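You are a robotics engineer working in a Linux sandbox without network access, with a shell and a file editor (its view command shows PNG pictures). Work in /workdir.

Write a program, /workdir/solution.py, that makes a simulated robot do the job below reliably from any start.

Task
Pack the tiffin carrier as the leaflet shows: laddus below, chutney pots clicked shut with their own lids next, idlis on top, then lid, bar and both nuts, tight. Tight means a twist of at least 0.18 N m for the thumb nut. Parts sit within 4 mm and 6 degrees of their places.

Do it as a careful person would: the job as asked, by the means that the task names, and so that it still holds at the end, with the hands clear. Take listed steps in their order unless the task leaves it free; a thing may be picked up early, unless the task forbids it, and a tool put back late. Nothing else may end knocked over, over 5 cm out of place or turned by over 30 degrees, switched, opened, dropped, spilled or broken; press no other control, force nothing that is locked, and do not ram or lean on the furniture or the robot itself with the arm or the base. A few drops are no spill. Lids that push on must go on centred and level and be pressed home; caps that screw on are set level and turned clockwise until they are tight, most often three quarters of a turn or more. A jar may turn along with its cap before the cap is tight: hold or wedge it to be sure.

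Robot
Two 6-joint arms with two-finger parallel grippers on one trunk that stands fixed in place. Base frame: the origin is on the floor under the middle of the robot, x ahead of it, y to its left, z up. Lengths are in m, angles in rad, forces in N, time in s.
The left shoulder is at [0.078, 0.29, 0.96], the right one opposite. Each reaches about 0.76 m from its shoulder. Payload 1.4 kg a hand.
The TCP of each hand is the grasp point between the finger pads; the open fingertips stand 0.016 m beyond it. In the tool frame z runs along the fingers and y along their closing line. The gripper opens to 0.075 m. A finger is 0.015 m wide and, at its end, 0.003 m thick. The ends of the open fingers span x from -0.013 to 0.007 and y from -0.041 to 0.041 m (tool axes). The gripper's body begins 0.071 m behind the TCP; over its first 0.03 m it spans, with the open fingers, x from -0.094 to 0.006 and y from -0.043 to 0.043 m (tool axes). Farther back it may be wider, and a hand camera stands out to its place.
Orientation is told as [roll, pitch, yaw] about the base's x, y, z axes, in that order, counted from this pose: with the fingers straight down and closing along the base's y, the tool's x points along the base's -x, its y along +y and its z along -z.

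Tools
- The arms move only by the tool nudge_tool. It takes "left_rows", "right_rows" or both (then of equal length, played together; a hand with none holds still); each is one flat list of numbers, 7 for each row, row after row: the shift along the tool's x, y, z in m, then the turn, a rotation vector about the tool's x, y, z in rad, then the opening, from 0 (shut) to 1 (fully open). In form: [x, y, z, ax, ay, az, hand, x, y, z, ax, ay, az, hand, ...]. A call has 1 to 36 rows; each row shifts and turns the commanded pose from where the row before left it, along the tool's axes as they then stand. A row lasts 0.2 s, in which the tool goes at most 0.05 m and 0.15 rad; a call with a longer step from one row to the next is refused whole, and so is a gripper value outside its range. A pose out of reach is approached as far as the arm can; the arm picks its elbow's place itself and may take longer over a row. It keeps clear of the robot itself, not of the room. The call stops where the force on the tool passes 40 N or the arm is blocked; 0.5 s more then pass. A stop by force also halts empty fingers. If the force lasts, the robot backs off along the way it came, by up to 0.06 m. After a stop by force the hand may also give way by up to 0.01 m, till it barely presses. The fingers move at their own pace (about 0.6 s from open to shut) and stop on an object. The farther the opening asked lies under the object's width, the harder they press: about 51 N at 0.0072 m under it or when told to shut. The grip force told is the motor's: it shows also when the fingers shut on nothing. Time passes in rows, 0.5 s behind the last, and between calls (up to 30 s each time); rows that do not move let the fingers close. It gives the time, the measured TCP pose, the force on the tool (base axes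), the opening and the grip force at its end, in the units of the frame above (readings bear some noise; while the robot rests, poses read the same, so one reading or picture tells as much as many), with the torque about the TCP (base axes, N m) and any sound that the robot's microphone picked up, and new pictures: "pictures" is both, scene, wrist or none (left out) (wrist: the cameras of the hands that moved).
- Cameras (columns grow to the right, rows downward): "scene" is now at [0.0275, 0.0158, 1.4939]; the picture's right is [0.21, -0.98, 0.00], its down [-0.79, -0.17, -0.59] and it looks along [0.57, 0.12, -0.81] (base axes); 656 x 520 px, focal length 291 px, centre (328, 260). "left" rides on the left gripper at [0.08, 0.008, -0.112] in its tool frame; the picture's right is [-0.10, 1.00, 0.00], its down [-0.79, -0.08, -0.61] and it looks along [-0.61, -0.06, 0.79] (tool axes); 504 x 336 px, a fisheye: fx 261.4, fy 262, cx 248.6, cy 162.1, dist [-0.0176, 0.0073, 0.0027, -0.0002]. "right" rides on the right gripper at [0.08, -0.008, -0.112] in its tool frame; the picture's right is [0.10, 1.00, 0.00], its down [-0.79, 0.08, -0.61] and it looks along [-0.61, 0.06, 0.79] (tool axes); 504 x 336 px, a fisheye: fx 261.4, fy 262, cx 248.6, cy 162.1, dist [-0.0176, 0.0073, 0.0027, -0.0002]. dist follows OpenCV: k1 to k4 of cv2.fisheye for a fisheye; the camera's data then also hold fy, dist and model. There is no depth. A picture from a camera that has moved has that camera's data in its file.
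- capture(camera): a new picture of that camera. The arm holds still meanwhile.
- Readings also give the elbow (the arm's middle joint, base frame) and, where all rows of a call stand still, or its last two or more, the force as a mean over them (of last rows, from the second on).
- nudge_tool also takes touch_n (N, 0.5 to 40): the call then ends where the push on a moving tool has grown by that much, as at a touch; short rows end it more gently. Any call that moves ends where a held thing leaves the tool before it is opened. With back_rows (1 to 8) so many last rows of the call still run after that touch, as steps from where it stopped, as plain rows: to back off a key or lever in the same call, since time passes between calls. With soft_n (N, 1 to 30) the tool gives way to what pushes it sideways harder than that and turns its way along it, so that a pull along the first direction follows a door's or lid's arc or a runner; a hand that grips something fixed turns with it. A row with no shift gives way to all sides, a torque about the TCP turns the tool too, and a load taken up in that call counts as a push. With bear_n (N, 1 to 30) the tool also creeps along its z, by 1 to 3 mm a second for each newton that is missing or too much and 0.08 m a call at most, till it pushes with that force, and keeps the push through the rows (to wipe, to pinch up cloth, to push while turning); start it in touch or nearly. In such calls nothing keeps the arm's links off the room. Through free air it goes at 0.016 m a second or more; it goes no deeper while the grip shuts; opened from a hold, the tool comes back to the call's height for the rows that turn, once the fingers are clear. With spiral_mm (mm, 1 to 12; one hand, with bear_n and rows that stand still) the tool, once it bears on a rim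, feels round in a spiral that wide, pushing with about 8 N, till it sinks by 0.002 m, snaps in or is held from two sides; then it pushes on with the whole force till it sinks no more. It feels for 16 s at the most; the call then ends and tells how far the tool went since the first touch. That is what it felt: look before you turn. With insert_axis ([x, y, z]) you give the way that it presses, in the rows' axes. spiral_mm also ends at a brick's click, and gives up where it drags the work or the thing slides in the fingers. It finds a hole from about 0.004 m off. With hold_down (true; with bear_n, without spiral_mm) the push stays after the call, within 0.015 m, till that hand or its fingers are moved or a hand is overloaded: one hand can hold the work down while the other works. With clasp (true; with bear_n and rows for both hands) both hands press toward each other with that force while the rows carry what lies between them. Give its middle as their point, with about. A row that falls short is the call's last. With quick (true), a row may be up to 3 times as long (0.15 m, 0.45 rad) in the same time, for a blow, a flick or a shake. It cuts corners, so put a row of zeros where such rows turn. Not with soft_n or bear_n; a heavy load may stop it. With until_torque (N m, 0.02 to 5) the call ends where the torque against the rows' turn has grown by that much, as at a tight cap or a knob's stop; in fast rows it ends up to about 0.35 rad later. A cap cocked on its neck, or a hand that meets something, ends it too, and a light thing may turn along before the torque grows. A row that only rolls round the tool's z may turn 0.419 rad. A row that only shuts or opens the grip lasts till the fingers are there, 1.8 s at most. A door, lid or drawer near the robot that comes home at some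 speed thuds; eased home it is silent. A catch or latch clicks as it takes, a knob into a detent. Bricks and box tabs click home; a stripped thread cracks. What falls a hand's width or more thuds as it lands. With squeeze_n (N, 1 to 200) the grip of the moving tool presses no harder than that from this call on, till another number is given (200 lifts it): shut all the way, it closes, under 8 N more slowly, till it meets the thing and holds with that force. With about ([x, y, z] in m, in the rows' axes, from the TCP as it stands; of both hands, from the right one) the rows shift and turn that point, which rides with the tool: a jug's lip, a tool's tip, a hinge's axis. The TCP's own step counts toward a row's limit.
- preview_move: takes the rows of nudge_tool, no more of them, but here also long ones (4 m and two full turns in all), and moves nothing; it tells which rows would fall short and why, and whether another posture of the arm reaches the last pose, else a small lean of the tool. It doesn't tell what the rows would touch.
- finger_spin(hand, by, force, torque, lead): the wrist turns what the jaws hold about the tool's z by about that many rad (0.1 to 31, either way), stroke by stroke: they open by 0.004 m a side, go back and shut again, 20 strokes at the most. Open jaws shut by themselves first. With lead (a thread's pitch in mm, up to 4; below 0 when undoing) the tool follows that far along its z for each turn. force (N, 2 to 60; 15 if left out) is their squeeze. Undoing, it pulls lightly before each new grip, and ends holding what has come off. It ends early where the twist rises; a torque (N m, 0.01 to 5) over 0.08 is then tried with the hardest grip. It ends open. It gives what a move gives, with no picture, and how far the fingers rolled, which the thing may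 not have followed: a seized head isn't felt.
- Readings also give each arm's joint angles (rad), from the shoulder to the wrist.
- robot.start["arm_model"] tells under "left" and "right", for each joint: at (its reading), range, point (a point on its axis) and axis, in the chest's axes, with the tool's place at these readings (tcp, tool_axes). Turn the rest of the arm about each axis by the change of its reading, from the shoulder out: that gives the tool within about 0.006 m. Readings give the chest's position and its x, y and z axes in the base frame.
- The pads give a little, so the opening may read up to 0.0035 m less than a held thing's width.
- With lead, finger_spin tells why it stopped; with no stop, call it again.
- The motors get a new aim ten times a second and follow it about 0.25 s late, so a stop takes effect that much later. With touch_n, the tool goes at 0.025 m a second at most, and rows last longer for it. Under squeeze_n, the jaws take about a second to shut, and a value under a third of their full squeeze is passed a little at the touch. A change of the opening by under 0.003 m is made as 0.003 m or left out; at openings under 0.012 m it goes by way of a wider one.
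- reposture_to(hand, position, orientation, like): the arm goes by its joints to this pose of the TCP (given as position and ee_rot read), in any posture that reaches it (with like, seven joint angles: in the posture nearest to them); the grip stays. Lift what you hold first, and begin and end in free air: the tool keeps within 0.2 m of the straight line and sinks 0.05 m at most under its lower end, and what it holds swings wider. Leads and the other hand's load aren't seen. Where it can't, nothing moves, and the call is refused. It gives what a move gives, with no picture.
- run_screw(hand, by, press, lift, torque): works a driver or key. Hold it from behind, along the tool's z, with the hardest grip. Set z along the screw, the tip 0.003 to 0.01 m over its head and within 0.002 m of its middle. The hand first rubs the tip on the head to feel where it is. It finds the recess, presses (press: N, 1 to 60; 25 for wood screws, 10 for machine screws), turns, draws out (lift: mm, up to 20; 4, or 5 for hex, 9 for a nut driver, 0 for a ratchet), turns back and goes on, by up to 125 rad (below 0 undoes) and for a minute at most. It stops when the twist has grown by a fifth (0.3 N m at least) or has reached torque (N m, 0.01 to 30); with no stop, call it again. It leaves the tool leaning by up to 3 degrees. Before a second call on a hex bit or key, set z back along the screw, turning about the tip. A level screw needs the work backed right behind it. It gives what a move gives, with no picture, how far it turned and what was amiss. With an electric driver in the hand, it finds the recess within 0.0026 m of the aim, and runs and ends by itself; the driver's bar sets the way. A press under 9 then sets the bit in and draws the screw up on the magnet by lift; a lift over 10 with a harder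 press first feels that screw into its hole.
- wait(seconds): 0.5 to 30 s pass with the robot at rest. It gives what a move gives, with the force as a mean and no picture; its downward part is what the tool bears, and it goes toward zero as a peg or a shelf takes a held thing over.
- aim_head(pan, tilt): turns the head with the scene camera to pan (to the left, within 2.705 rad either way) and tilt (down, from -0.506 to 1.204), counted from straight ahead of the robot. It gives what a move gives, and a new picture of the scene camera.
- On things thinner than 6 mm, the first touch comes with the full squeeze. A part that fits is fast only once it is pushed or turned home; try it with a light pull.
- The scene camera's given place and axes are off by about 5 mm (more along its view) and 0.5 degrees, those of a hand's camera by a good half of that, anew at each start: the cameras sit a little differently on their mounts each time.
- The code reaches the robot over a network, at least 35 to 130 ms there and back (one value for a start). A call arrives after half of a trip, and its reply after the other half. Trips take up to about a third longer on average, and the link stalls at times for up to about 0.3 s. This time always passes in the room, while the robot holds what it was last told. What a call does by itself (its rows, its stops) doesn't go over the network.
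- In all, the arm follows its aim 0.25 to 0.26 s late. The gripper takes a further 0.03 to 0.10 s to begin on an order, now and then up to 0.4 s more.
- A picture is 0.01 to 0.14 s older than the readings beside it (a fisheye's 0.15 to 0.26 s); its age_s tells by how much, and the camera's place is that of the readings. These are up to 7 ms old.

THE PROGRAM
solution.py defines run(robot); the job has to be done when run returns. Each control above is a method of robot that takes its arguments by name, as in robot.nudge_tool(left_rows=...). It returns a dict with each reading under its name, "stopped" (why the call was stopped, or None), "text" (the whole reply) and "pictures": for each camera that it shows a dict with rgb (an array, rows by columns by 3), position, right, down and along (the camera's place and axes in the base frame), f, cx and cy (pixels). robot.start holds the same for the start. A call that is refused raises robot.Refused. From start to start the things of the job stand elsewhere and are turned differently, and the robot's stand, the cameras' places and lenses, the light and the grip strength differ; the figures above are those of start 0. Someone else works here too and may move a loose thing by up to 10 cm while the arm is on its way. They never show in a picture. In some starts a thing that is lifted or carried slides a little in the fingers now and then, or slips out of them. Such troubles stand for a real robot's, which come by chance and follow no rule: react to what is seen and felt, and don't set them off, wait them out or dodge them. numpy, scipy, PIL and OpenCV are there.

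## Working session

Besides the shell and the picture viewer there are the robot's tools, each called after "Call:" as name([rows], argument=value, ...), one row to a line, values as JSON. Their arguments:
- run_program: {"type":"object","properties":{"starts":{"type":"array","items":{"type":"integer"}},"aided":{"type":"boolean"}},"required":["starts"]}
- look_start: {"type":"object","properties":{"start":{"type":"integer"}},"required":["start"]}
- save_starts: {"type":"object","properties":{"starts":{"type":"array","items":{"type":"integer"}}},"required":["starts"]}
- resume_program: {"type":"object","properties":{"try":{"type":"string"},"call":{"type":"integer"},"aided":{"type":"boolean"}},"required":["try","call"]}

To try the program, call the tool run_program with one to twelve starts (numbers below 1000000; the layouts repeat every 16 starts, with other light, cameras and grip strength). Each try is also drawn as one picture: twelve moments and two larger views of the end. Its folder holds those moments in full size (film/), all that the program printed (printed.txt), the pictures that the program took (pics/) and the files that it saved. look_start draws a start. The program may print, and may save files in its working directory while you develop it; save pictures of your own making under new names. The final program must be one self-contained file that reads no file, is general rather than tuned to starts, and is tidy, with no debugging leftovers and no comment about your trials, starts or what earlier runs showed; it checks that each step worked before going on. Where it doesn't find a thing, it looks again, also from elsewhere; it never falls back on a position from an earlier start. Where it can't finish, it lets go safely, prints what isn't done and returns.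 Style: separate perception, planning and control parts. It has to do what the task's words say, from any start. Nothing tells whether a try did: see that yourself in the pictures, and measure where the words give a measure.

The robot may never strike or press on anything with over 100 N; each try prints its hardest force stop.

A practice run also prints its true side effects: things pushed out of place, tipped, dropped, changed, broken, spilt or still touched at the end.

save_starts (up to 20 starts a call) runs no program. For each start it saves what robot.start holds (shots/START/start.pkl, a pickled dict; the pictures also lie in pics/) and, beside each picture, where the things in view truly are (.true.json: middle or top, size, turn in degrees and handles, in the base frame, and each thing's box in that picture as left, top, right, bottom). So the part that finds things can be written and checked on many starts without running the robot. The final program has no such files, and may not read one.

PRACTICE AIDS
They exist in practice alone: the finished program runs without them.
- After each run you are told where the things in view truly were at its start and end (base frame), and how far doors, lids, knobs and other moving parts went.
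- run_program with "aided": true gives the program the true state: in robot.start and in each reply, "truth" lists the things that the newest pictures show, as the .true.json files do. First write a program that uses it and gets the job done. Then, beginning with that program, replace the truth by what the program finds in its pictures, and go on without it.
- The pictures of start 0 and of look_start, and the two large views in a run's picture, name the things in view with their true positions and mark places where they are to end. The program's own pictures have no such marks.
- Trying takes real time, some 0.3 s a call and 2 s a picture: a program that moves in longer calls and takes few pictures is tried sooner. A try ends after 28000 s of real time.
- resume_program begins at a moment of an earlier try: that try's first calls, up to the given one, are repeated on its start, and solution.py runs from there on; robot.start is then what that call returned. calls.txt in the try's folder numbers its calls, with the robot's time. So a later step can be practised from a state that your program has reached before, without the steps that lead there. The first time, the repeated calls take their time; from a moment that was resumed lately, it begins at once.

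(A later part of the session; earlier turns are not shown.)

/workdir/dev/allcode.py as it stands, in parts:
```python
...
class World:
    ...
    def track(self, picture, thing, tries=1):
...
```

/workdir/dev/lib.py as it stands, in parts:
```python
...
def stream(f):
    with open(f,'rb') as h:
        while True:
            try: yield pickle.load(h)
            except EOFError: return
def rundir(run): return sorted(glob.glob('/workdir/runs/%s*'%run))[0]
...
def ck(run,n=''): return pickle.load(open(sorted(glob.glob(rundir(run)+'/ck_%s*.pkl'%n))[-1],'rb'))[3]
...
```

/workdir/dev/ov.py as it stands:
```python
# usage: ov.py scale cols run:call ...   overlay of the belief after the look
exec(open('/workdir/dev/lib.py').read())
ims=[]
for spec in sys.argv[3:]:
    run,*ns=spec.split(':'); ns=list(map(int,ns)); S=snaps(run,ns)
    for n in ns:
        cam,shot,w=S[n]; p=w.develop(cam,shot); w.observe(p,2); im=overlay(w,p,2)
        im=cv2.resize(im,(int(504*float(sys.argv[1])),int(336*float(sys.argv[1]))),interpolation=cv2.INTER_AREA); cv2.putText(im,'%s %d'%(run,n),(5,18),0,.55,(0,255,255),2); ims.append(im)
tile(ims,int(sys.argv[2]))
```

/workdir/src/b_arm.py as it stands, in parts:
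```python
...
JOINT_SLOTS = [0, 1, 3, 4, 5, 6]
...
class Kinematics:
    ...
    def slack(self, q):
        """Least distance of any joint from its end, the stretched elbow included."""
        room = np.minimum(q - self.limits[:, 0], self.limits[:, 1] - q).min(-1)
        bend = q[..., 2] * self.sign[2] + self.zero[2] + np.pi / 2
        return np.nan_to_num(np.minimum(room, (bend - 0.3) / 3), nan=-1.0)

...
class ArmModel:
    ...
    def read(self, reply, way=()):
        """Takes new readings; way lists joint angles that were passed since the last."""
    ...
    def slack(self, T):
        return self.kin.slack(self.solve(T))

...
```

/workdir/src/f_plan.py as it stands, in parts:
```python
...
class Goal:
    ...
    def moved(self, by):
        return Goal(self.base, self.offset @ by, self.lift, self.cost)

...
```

```bash
cd /workdir && awk -F'[][]' '$2>=238 && $2<=262' runs/017_start5/log.txt | grep -v pulse | cut -c1-230; echo; awk -F'[][]' '$2>=148 && $2<=160' runs/017_start4/log.txt | grep -v pulse | cut -c1-200;  echo; awk -F'[][]' '$2>=436 && $2<=460' runs/017_start7/log.txt | grep -v pulse | cut -c1-200
```

```text
[238]   move l 14 [318. -67. 939.] err [ 0.8 -2.2  7.9] 1.3deg dq [  2. -14.  -7.  -1.   1.  -1.] bend 0.92 F [2.4, -2.7, 2.0] w 12.3
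[239] look l cam 0.9mm 0.18deg tra:100 fra:72 idl:100 idl:100 idl:100 redC:90 bar:87 greC:100 gre:100 pot:97(1.5,0.6)
[239] CHECKPOINT 7
[239] TRUE frame [371. -56.] 127.0| tin(-1,1,z9,y0) tin(-1,1,z54,y0) laddu(23,22,z15,t1) laddu(24,-25,z13,t7) laddu(-23,-24,z15,t1) laddu(-24,23,z15)
[239] STEP 8 the green pot
[240]   move l 30 [140. 479. 987.] err [-0.5 -0.6 -2.6] 0.5deg dq [ 3.  2. 10. -5.  3. -2.] bend 1.66 F [-0.7, 0.2, -1.0] w 12.3
[241]   move r 23 [ 523. -168.  807.] err [-0.2  0.3 -1.3] 0.2deg dq [ 2. -2.  8. -9.  4.  1.] bend 0.88 F [-5.2, -2.1, -2.5] w 54.8
[242] look r cam 0.1mm 0.11deg tra:100 fra:77(2.8,0.4) idl:100 idl:97 redC:95 bar:84 gre:90 pot:77(2.6,0.5)
[243]   move r 7 [ 525. -168.  776.] err [1.5 0.4 1.1] 0.3deg dq [-1. -0. -5. -0. -2.  0.] bend 0.92 F [-0.7, -0.4, -0.8] w 54.8
[246] look r cam 1.2mm 0.08deg tra:100 fra:70 idl:93 idl:93 redC:100 bar:83 gre:85 pot:58
[248]   move r 7 [ 525. -168.  805.] err [ 1.   0.3 -2. ] 0.2deg dq [ 0.  3.  2. -9.  1.  0.] bend 0.89 F [4.9, 1.1, 0.5] w 41.4
[249] look r cam 0.8mm 0.09deg tra:100 fra:87 idl:100 idl:90 redC:100 bar:82 gre:100(0.4,0.1) pot:73
[250]    >> nudge_tool stopped in row 7 (right hand): the held thing left the tool; the commanded pose is now the measured one ['stopped in row 7 (right hand): the held thing left the tool; the commanded pose is now the measured o
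[250] the right hand was stopped: stopped in row 7 (right hand): the held thing left the tool; the commanded pose is now the measured one
[252]   move r 17 [ 453. -162.  899.] err [1.8 1.  0.4] 0.4deg dq [  0.   8. -13.   5.  -4.  -5.] bend 1.30 F [1.0, -0.7, -1.1] w 0.0
[253] look r cam 0.4mm 0.09deg tra:100 tra:100 fra:84(1.2,0.1) idl:97 idl:100 idl:100 idl!0 redC:98 red:100 bar:93 nut:95 nut:93 greC:98 gre!28 div:83 pot:95(1.9,0.3)
[254]   move r 13 [ 486. -164.  808.] err [ 1.7 -0.3 -0.1] 0.3deg dq [-1.  1. -1. -5.  1. -1.] bend 1.17 F [-2.0, -1.4, -0.4] w 54.6
[255] look r cam 0.3mm 0.04deg tra:97 fra:74 idl:100 idl!0 redC:100 bar:97 nut:77 greC:100 gre:97 pot:84 div:60
[256]   move r 7 [ 484. -162.  773.] err [ 0.1  0.9 -1.3] 0.2deg dq [ 1.  6. -6.  2. -1.  2.] bend 1.21 F [0.3, -0.3, -0.8] w 54.6
[258] look r cam 0.9mm 0.09deg tra:100 fra:79 idl:96 idl:100 redC:100 bar:89 greC:100 gre:88 pot:80 div:75
[260]   move r 8 [ 485. -163.  809.] err [1.2 0.9 0.3] 0.0deg dq [  1.   5. -11.   5.   0.   0.] bend 1.15 F [3.9, 0.4, 0.4] w 41.5
[261] look r cam 0.6mm 0.02deg tra:100 fra:84 idl:100 idl:100 redC:100 bar:94 nut:78 greC:100 gre:100(0.3,0.5) pot:78 div:81

[148]   move r 12 [393. -48. 842.] err [-0.8 -1.2 -1.1] 0.3deg dq [-1.  1.  2.  3. -0. -3.] bend 1.35 F [-1.8, 0.2, -1.5] w 37.7
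[149] look r cam 0.9mm 0.07deg tra:100 fra:86 lad:100 lad:76(1.7,0.2) lad:100 div:96 lid:62
[149] CHECKPOINT 3
[149] TRUE frame [374. -47.] -47.0| tin(1,1,z9,y0) laddu(24,21,z12,t9)
[149] STEP 4 a laddu
[151]   move r 36 [ 370. -237.  810.] err [1.7 0.8 1. ] 0.5deg dq [ 1. -0. -1. -5. -1.  4.] bend 2.20 F [-1.2, -0.4, -0.8] w 47.8
[152] look r cam 0.8mm 0.17deg tra:99 fra:90 lad:88 idl:96 idl:70 idl:93 idl:86 redC:100 greC:100 red:100 gre:100 bar:70 nut:70 lad:100 lad:78 lad:88 div:79
[153]   move r 7 [ 369. -238.  776.] err [ 1.4 -0.6  0.9] 0.3deg dq [-3. -1. -1. -3. -2. -4.] bend 2.24 F [-0.4, -0.7, -0.2] w 47.8
[155] look r cam 0.6mm 0.12deg tra:87 fra:78 lad:69 idl:100 idl:53 idl:77 redC:100 greC:83 red:82 gre:100 lad!28 nut!19 lad:60 div:65
[155] the laddu has been moved
[156]   move r 7 [ 369. -237.  811.] err [ 0.7 -0.2 -0.2] 0.1deg dq [-0.  2. -2. -1.  1. -0.] bend 2.19 F [1.6, 0.0, -0.6] w 47.8
[157]   move r 15 [ 357. -385.  810.] err [-0.2 -0.4  0.4] 0.2deg dq [-1. -1. -1.  3.  0. -4.] bend 1.90 F [0.0, -0.4, 0.0] w 47.8
[158] look r cam 1.3mm 0.22deg tra:91 fra:82 lad:71 idl:95 idl:95 idl:83 idl:85 redC:100 greC:100 red:100 gre:62 nut:61(3.1,0.0) nut:66 lad:50 div!33
[159]   move r 7 [ 357. -384.  775.] err [-0.4  0.8  0.2] 0.2deg dq [-0. -1.  1.  2. -4.  0.] bend 1.94 F [1.6, -0.7, -0.7] w 47.8

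[438]   move r 10 [366.   5. 932.] err [ 1.2 -1.5  3.4] 0.4deg dq [ -4. -10.   4.  -1.   1.  -5.] bend 0.86 F [3.6, 4.8, 1.4] w 42.8
[439] look r cam 0.2mm 0.05deg tra:96 fra:98 idl!0 idl!0 idl!0 div:80
[439] CHECKPOINT 17
[439] TRUE frame [362.  40.] -39.0| tin(1,1,z9,y0) tin(1,1,z54,y0) tin(0,1,z99,y0) laddu(-22,-22,z15,t1) laddu(-25,20,z11,t11) idli(25,25,z105) laddu(23,22,z15) idli(-23,24,z105) laddu(25,-22,z15,t1) 
[439] STEP 18 an idli
[440]   move r 17 [ 462. -111.  803.] err [ 1.6  0.4 -0.1] 0.2deg dq [-1.  2. -4. -3. -0. -2.] bend 1.12 F [1.8, 0.1, -1.1] w 52.7
[441] look r cam 0.2mm 0.06deg tra:97 idl:67 bar:98 div:66
[442]   move r 7 [ 460. -111.  769.] err [-1.   0.1 -0.1] 0.2deg dq [ 0. -1.  2.  1. -2.  1.] bend 1.17 F [-5.1, -2.8, -1.7] w 52.7
[444] look r cam 0.3mm 0.02deg tra:100 idl!30 bar:96
[445]   move r 7 [ 464. -110.  807.] err [3.2 0.7 4. ] 0.7deg dq [-3. -5. -8.  0. -2. -0.] bend 1.12 F [4.0, 2.4, 0.3] w 52.7
[446]   move r 16 [ 407. -147.  915.] err [ 1.8 -0.2  0.6] 0.5deg dq [-5. -0. -0. -6. -7. -3.] bend 1.50 F [1.9, 1.2, 1.7] w 52.7
[447] look r cam 0.6mm 0.11deg tra:100 fra:68 idl!0 idl:97 idl!0 bar:95 nut:90 nut:90 div:75
[448] the right hand did not get hold of the idli
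[450]   move r 16 [ 460. -112.  802.] err [-0.6 -1.  -1.4] 0.3deg dq [-0.  1.  5. -2.  3. -2.] bend 1.13 F [-1.7, -0.7, -0.5] w 52.0
[451] look r cam 0.4mm 0.04deg tra:100 idl:57 bar:96 div!0
[452]   move r 7 [ 458. -112.  768.] err [-2.8 -0.8 -1.1] 0.5deg dq [ 2. -1.  6.  3.  3.  3.] bend 1.18 F [-1.7, -1.1, -0.8] w 52.0
[454] look r cam 0.7mm 0.11deg tra:100 idl!33 bar:96
[455]   move r 7 [ 461. -111.  803.] err [1.1 0.7 0.9] 0.2deg dq [ 0.  2. -7.  2. -0.  0.] bend 1.13 F [0.5, -0.5, -0.9] w 52.0
[456]   move r 18 [ 395. -134.  922.] err [0.4 0.9 1.1] 0.5deg dq [ 1. -6.  5. -8. -2.  1.] bend 1.53 F [-0.1, -0.6, -0.3] w 52.0
[457] look r cam 0.6mm 0.14deg tra:100 fra:93 idl!0 idl:97 idl!0 bar:89 nut:88 nut:88 div:88
[458] the right hand did not get hold of the idli
[460]   move r 18 [ 461. -112.  802.] err [ 0.1 -0.6 -1.5] 0.2deg dq [-0.  4. -1. -0.  3. -1.] bend 1.13 F [-1.9, -1.1, -1.6] w 52.0
```

```bash
cd /workdir && awk -F'[][]' '$2>=385 && $2<=398' runs/017_start4/log.txt | grep -v pulse | cut -c1-230 | head -24; for s in 2 3 5 7 8; do echo "== $s"; grep TRUE runs/017_start$s/log.txt | sed -n '16,19p' | sed -E 's/(laddu|tin|pot|lid)\([^)]*\) ?//g' | cut -c1-200; done
```

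```text
[385]   move l 10 [304. -49. 934.] err [0.5 0.1 3.3] 0.3deg dq [-1. -5. -4.  4. -0. -2.] bend 1.04 F [-1.4, 2.0, -1.6] w 11.6
[386] look l cam 0.8mm 0.13deg fra:70(0.8,0.1) bar:90 div:89(1.4,0.8)
[386] CHECKPOINT 14
[386] TRUE frame [374. -47.] -47.0| tin(0,0,z9,y0) tin(0,0,z54,y-1) tin(-1,-1,z99,y-1) laddu(-23,-23,z14,t2) laddu(23,-22,z15,t1) laddu(23,21,z12,t9) laddu(-25,22,z13,t5) pot(-27,-1,z60) pot(27,-0,z60)
[386] STEP 15 an idli
[387]   move l 31 [139. 477. 991.] err [-0.7 -2.9  1.3] 0.5deg dq [  4. -17.   8.   2.  -0.  -2.] bend 1.66 F [-0.7, 0.0, -0.8] w 11.6
[388]   move r 17 [ 434. -244.  804.] err [0.1 0.5 0.8] 0.2deg dq [ 2.  2. -6.  6.  2.  4.] bend 1.20 F [-0.8, 0.7, 0.1] w 52.5
[389] look r cam 0.4mm 0.26deg tra:95 fra:90 idl:87 idl:97 idl:94 bar:95 nut:81 div:60(1.3,0.7)
[390]   move r 7 [ 433. -246.  771.] err [-0.7 -1.4  1.8] 0.2deg dq [-2. -7.  4.  2.  2. -0.] bend 1.24 F [-4.8, -0.3, -0.2] w 52.5
[394] look r cam 0.6mm 0.09deg tra:93 fra:66 idl:73 idl:93 idl:85 bar:94 nut:58 pot:54
[396]   move r 7 [ 433. -246.  805.] err [ 0.3 -0.3  0.7] 0.1deg dq [-1.  2. -7.  7. -0. -1.] bend 1.20 F [0.0, 1.1, -1.1] w 37.1
[397] look r cam 0.7mm 0.08deg tra:100 fra:95 idl:81(0.9,0.4) idl:100 idl:92 bar:96 nut:81 div:66 pot:72
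[397] the right hand cannot reach that far
[397] the right hand cannot reach that far
[397] the right hand cannot reach that far
[397] the right hand cannot reach that far
[397] the right hand cannot reach that far
== 2
[383] TRUE frame [370. -20.] -47.0| idli(-23,23,z105) 
[402] TRUE frame [370. -20.] -47.0| idli(-23,23,z105) idli(25,22,z105) 
[422] TRUE frame [370. -20.] -47.0| idli(-23,23,z105) idli(25,22,z105) idli(-24,-21,z105) 
[451] TRUE frame [370. -20.] -47.0| idli(23,-23,z105) idli(-23,23,z105) idli(25,22,z105) idli(-24,-21,z105) 
== 3
[441] TRUE frame [367. -59.] 126.0| idli(21,-21,z105) 
[470] TRUE frame [367. -59.] 126.0| idli(-22,-17,z97,t30) idli(21,-21,z105) 
[492] TRUE frame [367. -59.] 126.0| idli(-22,-17,z97,t30) idli(21,-21,z105) idli(23,24,z105) 
[512] TRUE frame [367. -59.] 126.0| idli(-22,22,z105) idli(-22,-20,z99,t25) idli(21,-21,z105) idli(23,24,z105) 
== 5
[444] TRUE frame [371. -56.] 127.0| idli(-21,-19,z99,t23) 
[466] TRUE frame [371. -56.] 127.0| idli(22,-23,z105) idli(-20,-20,z99,t23) 
[490] TRUE frame [371. -56.] 127.0| idli(22,-23,z105) idli(-20,-20,z99,t23) idli(-25,23,z105) 
[516] TRUE frame [371. -56.] 127.0| idli(21,23,z105) idli(22,-23,z105) idli(-20,-20,z99,t23) idli(-25,23,z105) 
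== 7
[394] TRUE frame [362.  40.] -39.0| idli(25,24,z105) 
[416] TRUE frame [362.  40.] -39.0| idli(25,25,z105) idli(-23,24,z105) 
[439] TRUE frame [362.  40.] -39.0| idli(25,25,z105) idli(-23,24,z105) idli(23,-22,z105) 
    say('STEP', i, name); job.persist(step, *args); checkpoint(job, i); say('TRUE', true_stack(job))
== 8
[397] TRUE frame [373. -26.] -54.0| idli(-24,22,z105) 
[425] TRUE frame [373. -26.] -54.0| idli(-23,23,z105) idli(23,24,z105) 
[445] TRUE frame [373. -26.] -54.0| idli(-22,-21,z105) idli(-23,23,z105) idli(23,24,z105) 
[465] TRUE frame [373. -26.] -54.0| idli(-22,-21,z105) idli(-23,23,z105) idli(23,24,z105) idli(23,-21,z105) 
```

```bash
cd /workdir && awk -F'[][]' '$2>=452 && $2<=470' runs/017_start3/log.txt | cut -c1-200 | head -28; python dev/ov.py 0.95 3 017_start3:457:459:465:470 017_start5:433:444 2>&1 | tail -1
```

```text
[452]   move r 7 [ 431. -272.  804.] err [-2.2  0.2  0.5] 0.5deg dq [ 1. -0.  0.  9.  0.  1.] bend 1.29 F [0.1, -0.5, 0.0] w 35.5
[453] look r cam 0.2mm 0.02deg tra:100 idl:100 bar:94
[454]   move r 27 [404. -62. 924.] err [ 7.6  4.5 -3.8] 1.8deg dq [ -1.   5.   1. -38.   2.  -3.] bend 0.71 F [-4.4, -2.6, -3.1] w 35.5
[455] look r cam 0.6mm 0.29deg tra:100 fra:61 idl!0(0.1,0.0) div:88 lid:57
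[456]      pulse [ 0.  -9.7 10.5 15.3 -3.5  4.4] got [  0.3 -11.2   8.4  -0.2  -3.2   7.3]
[457]      pulse [ 0.  -1.3  6.9 15.3  0.   0. ] got [-0.  -0.1  3.2  3.6 -0.1  0.2]
[458]      pulse [ 0.  -1.4  3.9 15.   0.   0. ] got [ 0.6 -3.5  6.7 -2.1  0.8  0.4]
[459]      pulse [ 0.  -0.2  1.2 15.3  0.   0. ] got [ 0.1 -0.9  0.9 -1.2  0.4  0.3]
[459]   settle False 4 pulses [ -7.8  -4.9   3.1 -19.3  29.6  -2. ] -> [ -4.   -3.1   1.1 -17.4  25.    5.2]
[460]   move r 10 [394. -67. 886.] err [-2.9 -1.6  7.5] 0.6deg dq [  0.  -7. -16.  33.  -2.  -0.] bend 0.87 F [-2.9, -1.9, 1.5] w 35.5
[461] look r cam 1.1mm 0.11deg tra:100 fra:78 idl!0(0.1,0.0) idl!0 div:77 lid:53
[462]      pulse [  0.   15.4   0.  -15.    0.  -15. ] got [ 0.4  6.2 -9.4  9.   0.3 -0.1]
[463]      pulse [  0.  15.   0. -15.   0. -15.] got [-0.2  1.  -0.   2.5 -0.3 -3.6]
[463]   settle False 2 pulses [  4.4   2.7  -8.2   7.8 -11.1  -0.2] -> [  5.2   3.2  -7.9  12.4 -18.   -4.1]
[464]   move r 6 [392. -69. 882.] err [-5.  -3.1 10.9] 1.3deg dq [  1.  -8. -26.  54.  -0.   8.] bend 0.87 F [0.5, 0.5, 3.6] w 35.5
[465]      pulse [  0.   15.5   0.  -15.    0.  -15.2] got [ 0.6 -0.2  0.1  2.4 -0.1 -2.6]
[466]      pulse [  0.   15.5   0.  -15.    0.  -15. ] got [ 1.9  2.2 -2.2  5.7  1.  -5.8]
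[466]   settle False 2 pulses [  5.5   3.4 -10.6  13.8 -17.5   7.1] -> [  6.8   3.7 -10.8  17.3 -22.6  -2.8]
[469]   move r 8 [398. -62. 920.] err [11.6  9.2 -4.7] 3.5deg dq [  1.   1.   6. -67.  -0.   0.] bend 0.72 F [-4.0, -3.6, -4.5] w 42.5
[470] look r cam 0.6mm 0.17deg tra:100 fra:70 idl!0(0.8,0.1) idl!0(0.8,0.1) div:91(0.8,0.1) lid:74
[470] CHECKPOINT 16
[470] TRUE frame [367. -59.] 126.0| tin(-1,-1,z9,y0) tin(-1,-1,z54,y0) tin(0,0,z99,y-1) laddu(23,22,z13,t4) laddu(25,-27,z14,t2) idli(-22,-17,z97,t30) laddu(-24,-22,z14,t2) idli(21,-21,z105) pot(27,-1
[470] STEP 17 an idli
KeyError: 457
```

```bash
cd /workdir && cat src/b_arm.py | sed -n 1,140p; cat > dev/t1.py <<'E'
exec(open('/workdir/dev/lib.py').read())
np.set_printoptions(precision=3)
for run,ns in (('017_start3',(454,456,459,460,464,469)),('021_start2',(640,))):
    j=ck(run); k=j.world.arms['right'].kin
    for n,name,kw,r in stream(rundir(run)+'/calls.pkl'):
        if n in ns: q=np.array(r['right_joint angles'])[JOINT_SLOTS]; print(n,q,k.slack(q),[l for l in r['text'].split('\n') if 'allow' in l][-1][:200])
print(k.limits.T)
E
python dev/t1.py
```

```text
# =====================================================================================
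# Arm model: ideal kinematics, and the errors that lie between readings and real hand.
# =====================================================================================

JOINT_SLOTS = [0, 1, 3, 4, 5, 6]
MAX_OPENING = 0.075
FULL_SQUEEZE, LIGHT_SQUEEZE, SOFT_SQUEEZE = 200, 12, 3
FINGERTIP = np.array([[0.007, 0.0, 0.016], [-0.008, 0.0, 0.016]])


def read_pose(reply, hand):
    return hand_pose([*reply[hand + "_position"], *reply[hand + "_ee_rot"]])


def camera_pose(shot):
    axes = np.array([shot["right"], shot["down"], shot["along"]], float).T
    return pose(orthonormal(axes), shot["position"])


def finger_spheres():
    """Spheres (x, y, z, radius) that fill the finger on the tool's +y side when it is shut."""
    spheres = []
    for z in (14.5, 11, 7, 3, -2, -7, -12, -18, -25, -33, -42, -54):
        r = np.interp(z, (-65, -50, -12, 16), (11, 10.5, 3, 1.5))
        back = np.interp(z, (-45, -32, 16), (-88, -55, -8)) + 1.2 * r
        count = int((7.5 - r - back) / max(5, 1.3 * r)) + 2
        spheres += [(x, r, z, r) for x in np.linspace(back, 7.5 - r, count)]
    spheres += [(x, 17, -60, 5) for x in np.linspace(-84, 4, 12)]
    return np.array(spheres) / 1000


FINGER = finger_spheres()
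PALM = np.vstack([grid(np.linspace(-78, -10, 5), np.linspace(-29, 29, 4), [-82], [17]),
                  grid(np.linspace(-88, 0, 12), [-39, 39], [-72, -94], [6]),
                  grid([-88, 0], np.linspace(-32, 32, 9), [-72, -94], [6]),
                  grid([-44], [0], [-110, -130, -150], [31])]) / 1000
CAMERA_BOOM = np.vstack([grid(np.linspace(-10, 65, 7), [0], [-126], [10]), [[85, 0, -122, 23]]]) / 1000


def hand_spheres(opening):
    """The gripper and its camera, in the tool frame."""
    finger = FINGER + [0, opening / 2, 0, 0]
    return np.vstack([finger, finger * [1, -1, 1, 1], PALM, CAMERA_BOOM])


def carried(T, spheres):
    """Spheres after a move by a pose, or by each of a stack of poses."""
    centres = spheres[:, :3] @ np.swapaxes(T[..., :3, :3], -1, -2) + T[..., None, :3, 3]
    return np.concatenate([centres, np.broadcast_to(spheres[:, 3:], centres.shape[:-1] + (1,))], -1)


class Kinematics:
    """Closed-form kinematics of a yaw-pitch-pitch-pitch-yaw-roll arm; works on stacks."""

    def __init__(self, start, hand):
        model = start["arm_model"][hand]
        chest = np.array(start["chest position"], float)
        points = np.array(model["point"])[JOINT_SLOTS] + chest
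        axes = unit(np.array(model["axis"])[JOINT_SLOTS])
        tool = pose(orthonormal(np.array(model["tool_axes"]).T), np.array(model["tcp"]) + chest)
        self.limits = np.array(model["range"])[JOINT_SLOTS]
        self.shoulder = np.r_[points[0, :2], points[1, 2]]
        wrist = points[4] + axes[4] * ((points[5] - points[4]) @ axes[4])
        self.links = [np.linalg.norm(b - a) for a, b in
                      zip([self.shoulder, *points[1:4]], [*points[1:4], wrist])]
        self.wrist = apply(inverse(tool), wrist) * [1, 0, 1]
        self.sign, self.zero = np.ones(6), np.zeros(6)
        ideal = self.solve(tool)
        self.sign = np.sign((self.chain(ideal)[2] * axes).sum(1))
        self.zero = ideal - self.sign * np.array(model["at"])[JOINT_SLOTS]

    def chain(self, q):
        """Tool pose, and a point and the direction of each joint's axis."""
        c = np.asarray(q) * self.sign + self.zero
        swing = about(2, c[..., 0])
        upper, fore, wrist = (swing @ about(1, c[..., 1:k].sum(-1)) for k in (2, 3, 4))
        p1 = self.shoulder + self.links[0] * swing[..., 0]
        p2 = p1 + self.links[1] * upper[..., 2]
        p3 = p2 + self.links[2] * fore[..., 0]
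        p4 = p3 - self.links[3] * wrist[..., 2]
        R = wrist @ about(0, c[..., 4]) @ about(2, c[..., 5])
        T = np.zeros(c.shape[:-1] + (4, 4))
        T[..., :3, :3] = R @ FINGERS_DOWN
        T[..., :3, 3] = p4 - T[..., :3, :3] @ self.wrist
        T[..., 3, 3] = 1
        points = np.stack([0 * p1 + self.shoulder, p1, p2, p3, p4, p4], -2)
        axes = np.stack([swing[..., 2]] + [swing[..., 1]] * 3 + [wrist[..., 0], R[..., 2]], -2)
        return T, points, axes * self.sign[:, None]

    def tool(self, q):
        return self.chain(q)[0]

    def solve(self, T):
        """Joint angles for a tool pose; NaN where it is out of reach."""
        w = T[..., :3, 3] + T[..., :3, :3] @ self.wrist - self.shoulder
        c0 = np.arctan2(w[..., 1], w[..., 0])
        M = about(2, -c0) @ T[..., :3, :3] @ FINGERS_DOWN
        c4 = np.arcsin(np.clip(-M[..., 1, 2], -1, 1))
        c5 = np.arctan2(M[..., 1, 0], M[..., 1, 1])
        pitch = np.arctan2(M[..., 0, 2], M[..., 2, 2])
        ahead = np.hypot(w[..., 0], w[..., 1]) - self.links[0] + self.links[3] * np.sin(pitch)
        up = w[..., 2] + self.links[3] * np.cos(pitch)
        a, b, d = self.links[1], self.links[2], np.hypot(ahead, up)
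        with np.errstate(invalid="ignore"):
            c1 = np.arctan2(ahead, up) - np.arccos((a * a + d * d - b * b) / (2 * a * d))
        fore = np.arctan2(a * np.cos(c1) - up, ahead - a * np.sin(c1))
        c = np.stack([c0, c1, fore - c1, pitch - fore, c4, c5], -1)
        return (c - self.zero) * self.sign

    def slack(self, q):
        """Least distance of any joint from its end, the stretched elbow included."""
        room = np.minimum(q - self.limits[:, 0], self.limits[:, 1] - q).min(-1)
        bend = q[..., 2] * self.sign[2] + self.zero[2] + np.pi / 2
        return np.nan_to_num(np.minimum(room, (bend - 0.3) / 3), nan=-1.0)

    def weight_torques(self, q):
        """Rough torque of the links' weight about each joint."""
        T, P, A = self.chain(q)
        hand = T[..., :3, 3] + T[..., :3, :3] @ [-0.04, 0.0, -0.09]
        middles = np.concatenate([(P[..., :5, :] + P[..., 1:, :]) / 2, hand[..., None, :]], -2)
        weights = 9.81 * np.array([0.0, 1.2, 1.0, 0.45, 0.4, 0.9])
        borne = np.triu(np.tile(weights, (6, 1)))
        lever = borne @ middles - borne.sum(1)[:, None] * P
        return (np.cross(lever, -EZ) * A).sum(-1)


class ArmModel:
    """Where the hand and its camera really are, given the readings and learnt errors."""

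    OFFSET, BASE, SAG, PLAY, DRIFT, MOUNT = (slice(6 * i, 6 * i + 6) for i in range(6))
    USUAL = np.r_[np.zeros(12), 0.0, 0.0006, 0.0005, 0.005, 0.005, 0.0,
                  0.0025, 0.0, 0.0, 0.0005, 0.002, 0.001, np.zeros(12)]
    DRIFT_SPREAD = np.array([0.0005] * 3 + [0.0016] * 3)
    SPREAD = np.r_[0.015, 0.02, 0.02, 0.05, 0.04, 0.05,
                   0.012, 0.008, 0.008, 0.015, 0.025, 0.015,
                   0.0, 0.001, 0.0015, 0.005, 0.005, 0.0,
                   0.0015, 0.0005, 0.0005, 0.001, 0.001, 0.001,
                   DRIFT_SPREAD,
                   0.003, 0.003, 0.003, 0.004, 0.004, 0.004]

454 [ 0.637  0.784  0.946  1.518  1.429 -1.3  ] 0.01788999999999996 right joints allow a turn about the tool's z of: [0.0, -0.698]
456 [ 0.637  0.773  0.955  1.518  1.426 -1.292] 0.01788999999999996 right joints allow a turn about the tool's z of: [0.0, -0.698]
459 [ 0.637  0.768  0.965  1.518  1.428 -1.292] 0.01788999999999996 right joints allow a turn about the tool's z of: [0.0, -0.698]
460 [ 0.639  0.782  1.108  1.403  1.424 -1.297] 0.13288999999999995 right joints allow a turn about the tool's z of: [3.491, -0.698]
464 [ 0.639  0.789  1.112  1.401  1.424 -1.29 ] 0.13488999999999995 right joints allow a turn about the tool's z of: [3.491, -0.698]
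469 [ 0.642  0.787  0.958  1.518  1.422 -1.295] 0.01788999999999996 right joints allow a turn about the tool's z of: [0.0, -0.698]
640 [ 0.901  0.632  0.993  1.52   1.342 -1.724] 0.01588999999999996 right joints allow a turn about the tool's z of: [0.0, -0.175]
[[-2.583 -1.536  0.035 -1.536  0.035 -2.059]
 [ 3.019  2.059  3.054  1.536  3.107  2.059]]
```

```bash
cd /workdir && python dev/ov.py 0.98 3 017_start3:455:461:470:512 017_start5:444:516 2>&1 | tail -1
```

```text
(no output)
```

View /workdir/dev/v.png

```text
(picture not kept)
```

```bash
cd /workdir && cat src/d_picture.py
```

```text
# =====================================================================================
# Perception 1: single pictures. Finds the edges of a part and fits its pose to them.
# =====================================================================================

SHADES = {"orange": (0.7, 0.0, -0.7), "pale": (0.0, 0.7, -0.7), "green": (-0.5, 0.8, -0.3),
          "red": (0.8, -0.4, -0.4), "purple": (-0.5, -0.3, 0.8), "dark": (-0.4, -0.3, -0.7)}
SHADE_ROW = {name: i for i, name in enumerate([*SHADES, "steel", "shiny"])}
GLARE_ROW = len(SHADE_ROW)
TRAY_RGB = np.array([105.0, 92.0, 141.0])
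HUES = {"purple": (0.13, 0.40), "wood": (0.33, -0.25), "orange": (0.56, -0.85), "red": (0.95, 0.0),
        "green": (-0.45, -0.5), "grey": (0.0, 0.0)}     # log of red and of blue over green
LEAST_CONTRAST = np.array([5.0, 2.5, 3.0, 4.0, 6.0, 7.0, 2.5, 2.5])   # of an edge, for each shade
PIXEL_NOISE = 0.5


def joined(edges):
    points, along, out = (np.vstack([edge[i] for edge in edges]) for i in range(3))
    return points, along, out, np.concatenate([np.full(len(edge[0]), SHADE_ROW[edge[3]]) for edge in edges])


def hidden(points, eye, cans, margin):
    """Which points cannot be seen from the eye because a can, grown by the margin, is in the way."""
    if len(cans) == 0:
        return np.zeros(len(points), bool)
    d = (eye - points)[:, None]
    o = points[:, None, :2] - cans[:, :2]
    a, b, c = (d[..., :2] ** 2).sum(-1) + 1e-12, (o * d[..., :2]).sum(-1), (o ** 2).sum(-1)

    def crossing(radius):
        root = np.sqrt(np.maximum(b * b - a * (c - np.maximum(radius, 0) ** 2), 0))
        return (-b - root) / a, (-b + root) / a

    rise = np.maximum(d[..., 2], 1e-6)
    first, last = crossing(cans[:, 3] + margin)
    first = np.maximum(np.maximum(first, (cans[:, 4] - margin - points[:, 2:]) / rise), 0)
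    last = np.minimum(np.minimum(last, (cans[:, 5] + margin - points[:, 2:]) / rise), 1)
    bore_first, bore_last = crossing(np.where(cans[:, 2] > 0, cans[:, 2] - margin, 0))
    return ((first < last) & ~((first >= bore_first) & (last <= bore_last))).any(1)


def colour_gains(shot):
    """Gains that give the trays their usual colour, and the number of pixels they rest on."""
    rgb = cv2.GaussianBlur(np.asarray(shot["rgb"], np.float32)[..., :3], (0, 0), 1.5)
    r, g, b = np.moveaxis(np.log(rgb + 6), 2, 0)
    purple = (r + b - 2 * g > 0.3) & (b > r) & (g > 3.5)
    if purple.sum() < 500:
        return np.ones(3), 0
    return TRAY_RGB / np.median(rgb[purple], 0), int(purple.sum())


class Picture:
    def __init__(self, camera, shot, gains):
        self.camera = camera
        self.stated = camera_pose(shot)
        self.focal = np.array([shot["f"], shot.get("fy", shot["f"])], float)
        self.centre = np.array([shot["cx"], shot["cy"]], float)
        self.fisheye = shot.get("dist")
        self.rgb = cv2.GaussianBlur(np.asarray(shot["rgb"], np.float32)[..., :3], (0, 0), 0.7) * np.float32(gains)
        chroma = np.linalg.norm(self.rgb - self.rgb.mean(2, keepdims=True), axis=2)
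        level = (self.rgb / np.float32(gains)).mean(2)
        glare = 0.45 * np.log(level + 20) + 0.4 * np.clip((level - 230) / 20, 0, 1)     # px by which bright things swell
        self.shades = np.vstack([self.rgb @ np.float32(v) for v in SHADES.values()] + [-chroma, -chroma, glare])
        self.free = np.zeros(self.rgb.shape[:2], np.uint8)
        self.free[3:-3, 3:-3] = 1
        if self.fisheye is not None:
            v, u = np.indices(self.free.shape)
            self.free[np.hypot(u - self.centre[0], v - self.centre[1]) > self.focal[0]] = 0

    def lens(self, angle):
        square, k = np.minimum(angle ** 2, 2.5), self.fisheye
        return 1 + square * (k[0] + square * (k[1] + square * (k[2] + square * k[3])))

    def pixel(self, points):
        """Pixels of points that are given in the camera's frame."""
        if self.fisheye is None:
            return points[..., :2] / np.maximum(points[..., 2:], 1e-3) * self.focal + self.centre
        r = np.hypot(points[..., 0], points[..., 1]) + 1e-12
        angle = np.arctan2(r, points[..., 2])
        return points[..., :2] * (angle * self.lens(angle) / r)[..., None] * self.focal + self.centre

    def ray(self, pixels):
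        m = (np.asarray(pixels, float) - self.centre) / self.focal
        if self.fisheye is None:
            return unit(np.concatenate([m, np.ones_like(m[..., :1])], -1))
        angle = r = np.linalg.norm(m, axis=-1) + 1e-12
        for _ in range(4):
            angle = r / self.lens(angle)
        return np.concatenate([m * (np.sin(angle) / r)[..., None], np.cos(angle)[..., None]], -1)

    def cover(self, spheres, margin):
        """Marks what lies behind these spheres (camera's frame) as out of sight."""
        distance = np.linalg.norm(spheres[:, :3], axis=1)
        near = (spheres[:, 2] > 0.25 * distance) & (distance > 1.3 * spheres[:, 3])
        sizes = self.focal[0] * spheres[:, 3] / (distance if self.fisheye is not None else np.abs(spheres[:, 2]) + 1e-6)
        for at, size in zip(self.pixel(spheres[near, :3]), sizes[near]):
            cv2.circle(self.free, (int(round(at[0])), int(round(at[1]))), int(1.05 * size + margin), 0, -1)

    def index(self, pixels):
        return tuple(np.clip(np.round(pixels[..., i]), 0, self.free.shape[1 - i] - 1).astype(int) for i in (1, 0))

    def is_free(self, pixels):
        return self.free[self.index(pixels)] > 0

    def has_colour(self, pixels, colour):
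        rgb = self.rgb[self.index(pixels)]
        level, logs = rgb.mean(-1), np.log(rgb + 6)
        hue = logs[..., [0, 2]] - logs[..., 1:2]
        nearest = np.array(list(HUES))[np.linalg.norm(hue[..., None, :] - list(HUES.values()), axis=-1).argmin(-1)]
        if colour == "white":
            return (nearest == "grey") & (level > 115)
        if colour == "black":
            return ((nearest == "grey") | (nearest == "purple")) & (level < 60)
        return nearest == colour

    def line_strength(self, points, across):
        """How clearly a thin line runs through these points (camera's frame)."""
        at = [self.pixel(points + k * across) for k in (-0.003, -0.0007, 0.0007, 0.003)]
        levels = np.log(np.array([self.rgb[self.index(a)].mean(-1) + 10 for a in at]))
        return np.abs(np.diff(levels, axis=0)).sum(0) - np.abs(levels[0] - levels[3]), self.is_free(at[1])

    def shade_at(self, pixels, rows):
        rows_each = self.free.shape[0]
        v = np.clip(pixels[..., 1], 0, rows_each - 1) + rows * rows_each
        return cv2.remap(self.shades, np.float32(pixels[..., 0]), np.float32(v), cv2.INTER_LINEAR,
                         borderMode=cv2.BORDER_REPLICATE)

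    def project_edges(self, points, along, out):
        """Pixels, tangents and outward normals of edge points given in the camera's frame."""
        at = self.pixel(points)
        tangent = unit(self.pixel(points + 1e-4 * along) - at)
        normal = tangent[..., ::-1] * [1, -1]
        normal *= np.sign((normal * (self.pixel(points + 1e-4 * out) - at)).sum(-1, keepdims=True) + 1e-15)
        return at, tangent, normal

    def falls(self, scan, tangent, rows):
        """How fast a shade falls outward along each scan line."""
        profile = sum(self.shade_at(scan + k * tangent[:, None], rows) for k in (-1.2, 0.0, 1.2)) / 3
        return (profile[:, :-4] - profile[:, 4:]) / 2

    @staticmethod
    def best_peaks(fall, least, steps, weights):
        before, middle, after = fall[:, :-2], fall[:, 1:-1], fall[:, 2:]
        score = np.where((middle >= before) & (middle > after) & (middle > least), middle, 0) * weights
        best = np.arange(len(fall)), score.argmax(1)
        fine = 0.25 * (before - after)[best] / np.minimum((before - 2 * middle + after)[best], -1e-6)
        return steps[best[1]] + fine, score[best] > 0

    def seek_edges(self, at, tangent, normal, rows, reach):
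        """How far outward the best edge lies from each pixel, within reach; NaN where there is none."""
        steps = np.arange(-reach - 1.5, reach + 1.6, 0.5)
        scan, steps = at[:, None] + steps[:, None] * normal[:, None], steps[3:-3]
        weights = self.is_free(scan[:, 3:-3]) * np.exp(-0.5 * (steps / reach) ** 2)
        fall, bright = self.falls(scan, tangent, rows[:, None]), 110 * np.abs(self.falls(scan, tangent, GLARE_ROW))
        fall = np.where(rows[:, None] == SHADE_ROW["shiny"], np.hypot(np.maximum(fall, 0), bright), fall)
        offset, found = self.best_peaks(fall, LEAST_CONTRAST[rows, None], steps, weights)
        if reach < 3.6:
            grey_offset, on_grey = self.best_peaks(bright, 2.5, steps, weights)
            on_grey &= ~found & (rows == SHADE_ROW["steel"])
            offset, found = np.where(on_grey, grey_offset, offset), found | on_grey
        inner, outer = self.shade_at(at[:, None] + (offset[:, None] + [-2.5, 2.5])[..., None] * normal[:, None], GLARE_ROW).T
        return np.where(found, offset - (inner - outer), np.nan)


def rough_tray_pose(picture, guess, doubt):
    """The pose near a poor guess that has purple inside the tray's rim and wood round it, and its doubt."""
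    points, _, out, _ = joined(Tray().outline(None))
    pixels = np.moveaxis(np.indices(picture.free.shape)[::-1], 0, -1)
    signs = (np.float32(picture.has_colour(pixels, "purple")) - picture.has_colour(pixels, "wood")) * picture.free
    dice, best, spread = np.random.default_rng(0), np.zeros(6), 1.5 * doubt
    for margin in (0.024, 0.016, 0.010, 0.007, 0.005, 0.004):
        offs = dice.multivariate_normal(best, spread, 700, check_valid="ignore")
        R = Rotation.from_rotvec(offs[:, 3:]).as_matrix().transpose(0, 2, 1)
        scores = -0.002 * (offs @ np.linalg.pinv(doubt) * offs).sum(1)
        for k in (-1.0, -0.4, 0.4, 1.0):
            seen = apply(guess, (points + k * margin * out) @ R + offs[:, None, :3])
            scores -= np.sign(k) * signs[picture.index(picture.pixel(seen))].mean(1) / 4
        elite = offs[np.argsort(-scores)[:35]]
        best, spread = elite.mean(0), 1.5 * np.cov(elite.T) + 0.002 * doubt
    return guess @ small_move(best), spread + 0.01 * doubt


class Sighting:
    """The pose of a part in the camera's frame, fitted to its edges in one picture."""

    def __init__(self, picture, part, guess, doubt, shown):
        self.pose, self.support, self.share = guess, 0, 0.0
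        self.expected = 0
        reach = None
        while reach != 2.0:
            R = self.pose[:3, :3]
            points, along, out, rows = (a[shown] for a in joined(part.outline(inverse(self.pose)[:3, 3])))
            seen = apply(self.pose, points)
            at, tangent, normal = picture.project_edges(seen, along @ R.T, out @ R.T)
            scale = picture.focal[0] / np.linalg.norm(seen, axis=1)
            if reach is None:
                reach = self.first_reach(points, scale, doubt)
            else:
                reach = max(0.6 * reach, 2.0)
            free = picture.is_free(at)
            offset = picture.seek_edges(at, tangent, normal, rows, reach)
            found = free & ~np.isnan(offset)
            self.expected = int(free.sum())
            if found.sum() < 6:
                return
            edge = at[found] + offset[found, None] * normal[found]
            planes = unit(np.cross(picture.ray(edge), along[found] @ R.T))
            planes *= (np.sign((planes * (out[found] @ R.T)).sum(1)) * scale[found])[:, None]
            spacing = np.median(np.linalg.norm(np.diff(at, axis=0), axis=1))
            for width in (reach / 2, reach / 3, max(reach / 5, 0.6)):
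                miss = (planes * apply(self.pose, points[found])).sum(1)
                local = planes @ self.pose[:3, :3]
                J = np.c_[local, np.cross(points[found], local)]
                weight = min(spacing / 3, 1.0) / (1 + (miss / (2 * width)) ** 2) ** 2 / max(width * 0.8, PIXEL_NOISE) ** 2
                H, slope = self.information(J, miss, weight, normal[found])
                moved = move_of(inverse(guess) @ self.pose)
                step = doubt @ np.linalg.solve(np.eye(6) + H @ doubt, H @ moved - slope) - moved
                self.pose = guess @ small_move(moved + step)
        values, axes = np.linalg.eigh(H)
        sure = values > 1e-9 * values[-1]
        self.rows = (axes[:, sure] * np.sqrt(values[sure])).T
        self.rest = -(axes[:, sure] / np.sqrt(values[sure])).T @ (slope + H @ step)
        self.support = int((np.abs(miss + J @ step) < 0.8).sum())
        self.share = self.support / self.expected

    @staticmethod
    def first_reach(points, scale, doubt):
        spread = [np.trace(G @ doubt @ G.T) for G in (np.c_[np.eye(3), -skew(p)] for p in points[::7])]
        return float(np.clip(2.0 * np.sqrt(max(spread)) * np.median(scale), 3.5, 40.0))

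    @staticmethod
    def information(J, miss, weight, normals):
        """Normal equations, less what a common bias of the edges or of the shape could explain."""
        bias = np.c_[0.25 * np.ones(len(J)), 0.12 * normals, J * np.r_[[0.00012] * 3, [0.002] * 3]]
        A = np.c_[J, miss]
        cross = A.T @ (bias * weight[:, None])
        M = A.T @ (A * weight[:, None]) - cross @ np.linalg.solve(np.eye(9) + bias.T @ (bias * weight[:, None]), cross.T)
        return M[:6, :6], M[:6, 6]
```

```bash
cd /workdir && cat > dev/moved.py <<'E'
# usage: moved.py run...   jumps of things in the truth while no hand is at them
exec(open('/workdir/dev/lib.py').read())
for d in sum([sorted(glob.glob('/workdir/runs/%s*'%r)) for r in sys.argv[1:]],[]):
    last={}; out=[]; track=[]
    for n,name,kw,r in stream(d+'/calls.pkl'):
        if 'left_position' in r: track.append((n,np.array([r['left_position'],r['right_position']])))
        for x in r.get('truth') or []:
            key=x.get('id',x['name']); c=np.array(x['centre'])
            same=[y for y in r['truth'] if y['name']==x['name']]
            olds=last.setdefault(x['name'],[])
            if olds and min(np.linalg.norm(c-o[1]) for o in olds)>0.006 and c[2]<0.85 and np.linalg.norm(track[-1][1]-c,axis=1).min()>0.03:
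                o=min(olds,key=lambda o:np.linalg.norm(c-o[1]))
                if n>60 and x['foot_top_z'][0]<0.7475: out.append('%d %s %s->%s t%s'%(n,x['name'],(o[1]*1e3).round()[:2],(c*1e3).round()[:2],x['tilt']))
            olds[:]=[o for o in olds if np.linalg.norm(c-o[1])>0.006]+[(n,c)]
    print(d[-11:],'; '.join(out)[:600])
E
python dev/moved.py 016 017; python - <<'E'
exec(open('/workdir/dev/lib.py').read())
for n,name,kw,r in stream(rundir('017_start4')+'/calls.pkl'):
    if n==155: print(r['truth'][:2]); break
E
```

```text
/016_start0 72 tiffin frame [410. 100.]->[410. 102.] t4; 151 tiffin frame [406. 101.]->[415. 112.] t9; 151 divided tin [405. 102.]->[408. 106.] t9; 151 laddu [405. 138.]->[417. 142.] t29; 161 laddu [405. 138.]->[401. 132.] t42
/016_start1 79 tiffin frame [280.  73.]->[279.  69.] t1; 80 tiffin frame [279.  69.]->[279.  69.] t1
016_start11 70 tiffin frame [322.  71.]->[319.  74.] t1; 71 tiffin frame [319.  74.]->[320.  73.] t1; 136 laddu [313. 106.]->[322. 112.] t42; 148 laddu [346.  78.]->[357.  73.] t71
/016_start6 86 tiffin frame [411. -69.]->[411. -71.] t5; 89 tiffin frame [414. -72.]->[414. -78.] t0; 102 tiffin frame [414. -72.]->[417. -59.] t5
/017_start2 76 tiffin frame [374. -19.]->[371. -19.] t1
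/017_start3 79 tiffin frame [364. -58.]->[368. -59.] t3; 283 chutney pot lid [ 518. -350.]->[ 516. -278.] t0
/017_start4 93 tiffin frame [371. -42.]->[370. -41.] t5; 96 tiffin frame [370. -41.]->[374. -47.] t0; 249 chutney pot [ 540. -184.]->[ 514. -199.] t0
/017_start5 77 tiffin frame [364. -58.]->[367. -58.] t3; 250 idli [ 447. -182.]->[ 424. -188.] t0; 250 chutney pot [ 519. -170.]->[ 483. -165.] t0
/017_start7 67 tiffin frame [366.  35.]->[365.  37.] t5; 70 tiffin frame [367.  36.]->[362.  40.] t0
/017_start8 74 tiffin frame [570.  11.]->[566.   2.] t9; 78 tiffin frame [373. -25.]->[371. -24.] t0
[{'name': 'tiffin frame', 'centre': [0.374, -0.047, 0.831], 'size': [0.158, 0.12, 0.181], 'yaw': -47.0, 'tilt': 0, 'foot_top_z': [0.74, 0.921]}, {'name': 'divided tin', 'centre': [0.375, -0.047, 0.773], 'size': [0.155, 0.117, 0.048], 'yaw': -47.0, 'tilt': 0, 'foot_top_z': [0.749, 0.797]}]
```

```bash
cd /workdir && for s in 2 3 4 5 7 8; do echo "== $s"; awk '/STEP 10/,/STEP 14/' runs/017_start$s/log.txt | grep -E "snap|TRUE|settle|free|move r 6 |move r 5 " | sed -E 's/(laddu|tin)\([^)]*\) ?//g; s/frame[^|]*\|//; s/dq.*F/F/; s/nudge_tool None//; s/pulses.*->/->/' | awk '{printf "%s; ", substr($0,1,130)} /TRUE/{print ""}' | sed -E 's/ +/ /g' | grep -oE "(\[[0-9]+\] settle [^;]*; \[[0-9]+\] move[^;]*; )?(\[[0-9]+\] >>[^;]*; )?\[[0-9]+\] TRUE.*" | cut -c1-260; done
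```

```text
== 2
[286] TRUE pot(-28,1,z60) pot(27,1,z60); 
[290] settle True 1 -> [-0.3 -0. -0. 0.8 2.1 -3.1]; [297] move r 6 [361. 3. 876.] err [-0.8 0.3 -0.1] 0.1deg F [-1.4, -1.4, -0.8] w 0.0; [298] TRUE pot(-28,1,z60) pot(27,1,z60); 
[318] TRUE pot(-28,1,z60) pot(27,1,z60); 
[326] >> ['heard: snap']; [330] TRUE pot(-28,1,z60) pot(27,1,z60); 
== 3
[341] TRUE pot(27,-1,z60) pot(-28,-1,z60) lid(27,-1,z82); 
[350] >> ['heard: snap']; [353] TRUE pot(27,-1,z60) pot(-28,-1,z60) lid(27,-1,z81); 
[372] TRUE pot(27,-1,z60) pot(-28,-2,z60) lid(27,-1,z81) lid(-28,-2,z82); 
[383] >> ['heard: snap']; [386] TRUE pot(27,-1,z60) pot(-28,-2,z60) lid(27,-1,z81) lid(-28,-2,z81); 
== 4
[309] TRUE pot(-28,-0,z60) pot(27,-0,z60); 
[321] >> ['heard: snap']; [324] TRUE pot(-27,-1,z60) pot(27,-0,z60); 
[348] TRUE pot(-27,-1,z60) pot(27,1,z60); 
[357] >> ['heard: snap']; [360] TRUE pot(-27,-1,z60) pot(27,-0,z60); 
== 5
[322] TRUE pot(26,0,z60) pot(-28,-0,z60); 
[331] >> ['heard: snap']; [335] TRUE pot(26,0,z60) pot(-27,-1,z60); 
[355] TRUE pot(26,0,z60) pot(-28,-0,z60); 
[364] >> ['heard: snap']; [367] TRUE pot(26,0,z60) pot(-28,-0,z60); 
== 7
[276] TRUE pot(-26,1,z60) pot(29,1,z60); 
[285] >> ['heard: snap']; [289] TRUE pot(-26,1,z60) pot(29,1,z60); 
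[317] TRUE pot(-26,1,z60) pot(28,1,z60); 
[331] TRUE pot(-26,1,z60) pot(28,-0,z60); 
== 8
[289] TRUE pot(-27,2,z60) pot(27,1,z60); 
[300] >> ['heard: snap']; [303] TRUE pot(-26,2,z60) pot(27,1,z60); 
[327] TRUE pot(-26,2,z60) pot(27,1,z60); 
[336] >> ['heard: snap']; [340] TRUE pot(-26,2,z60) pot(27,1,z60); 
```

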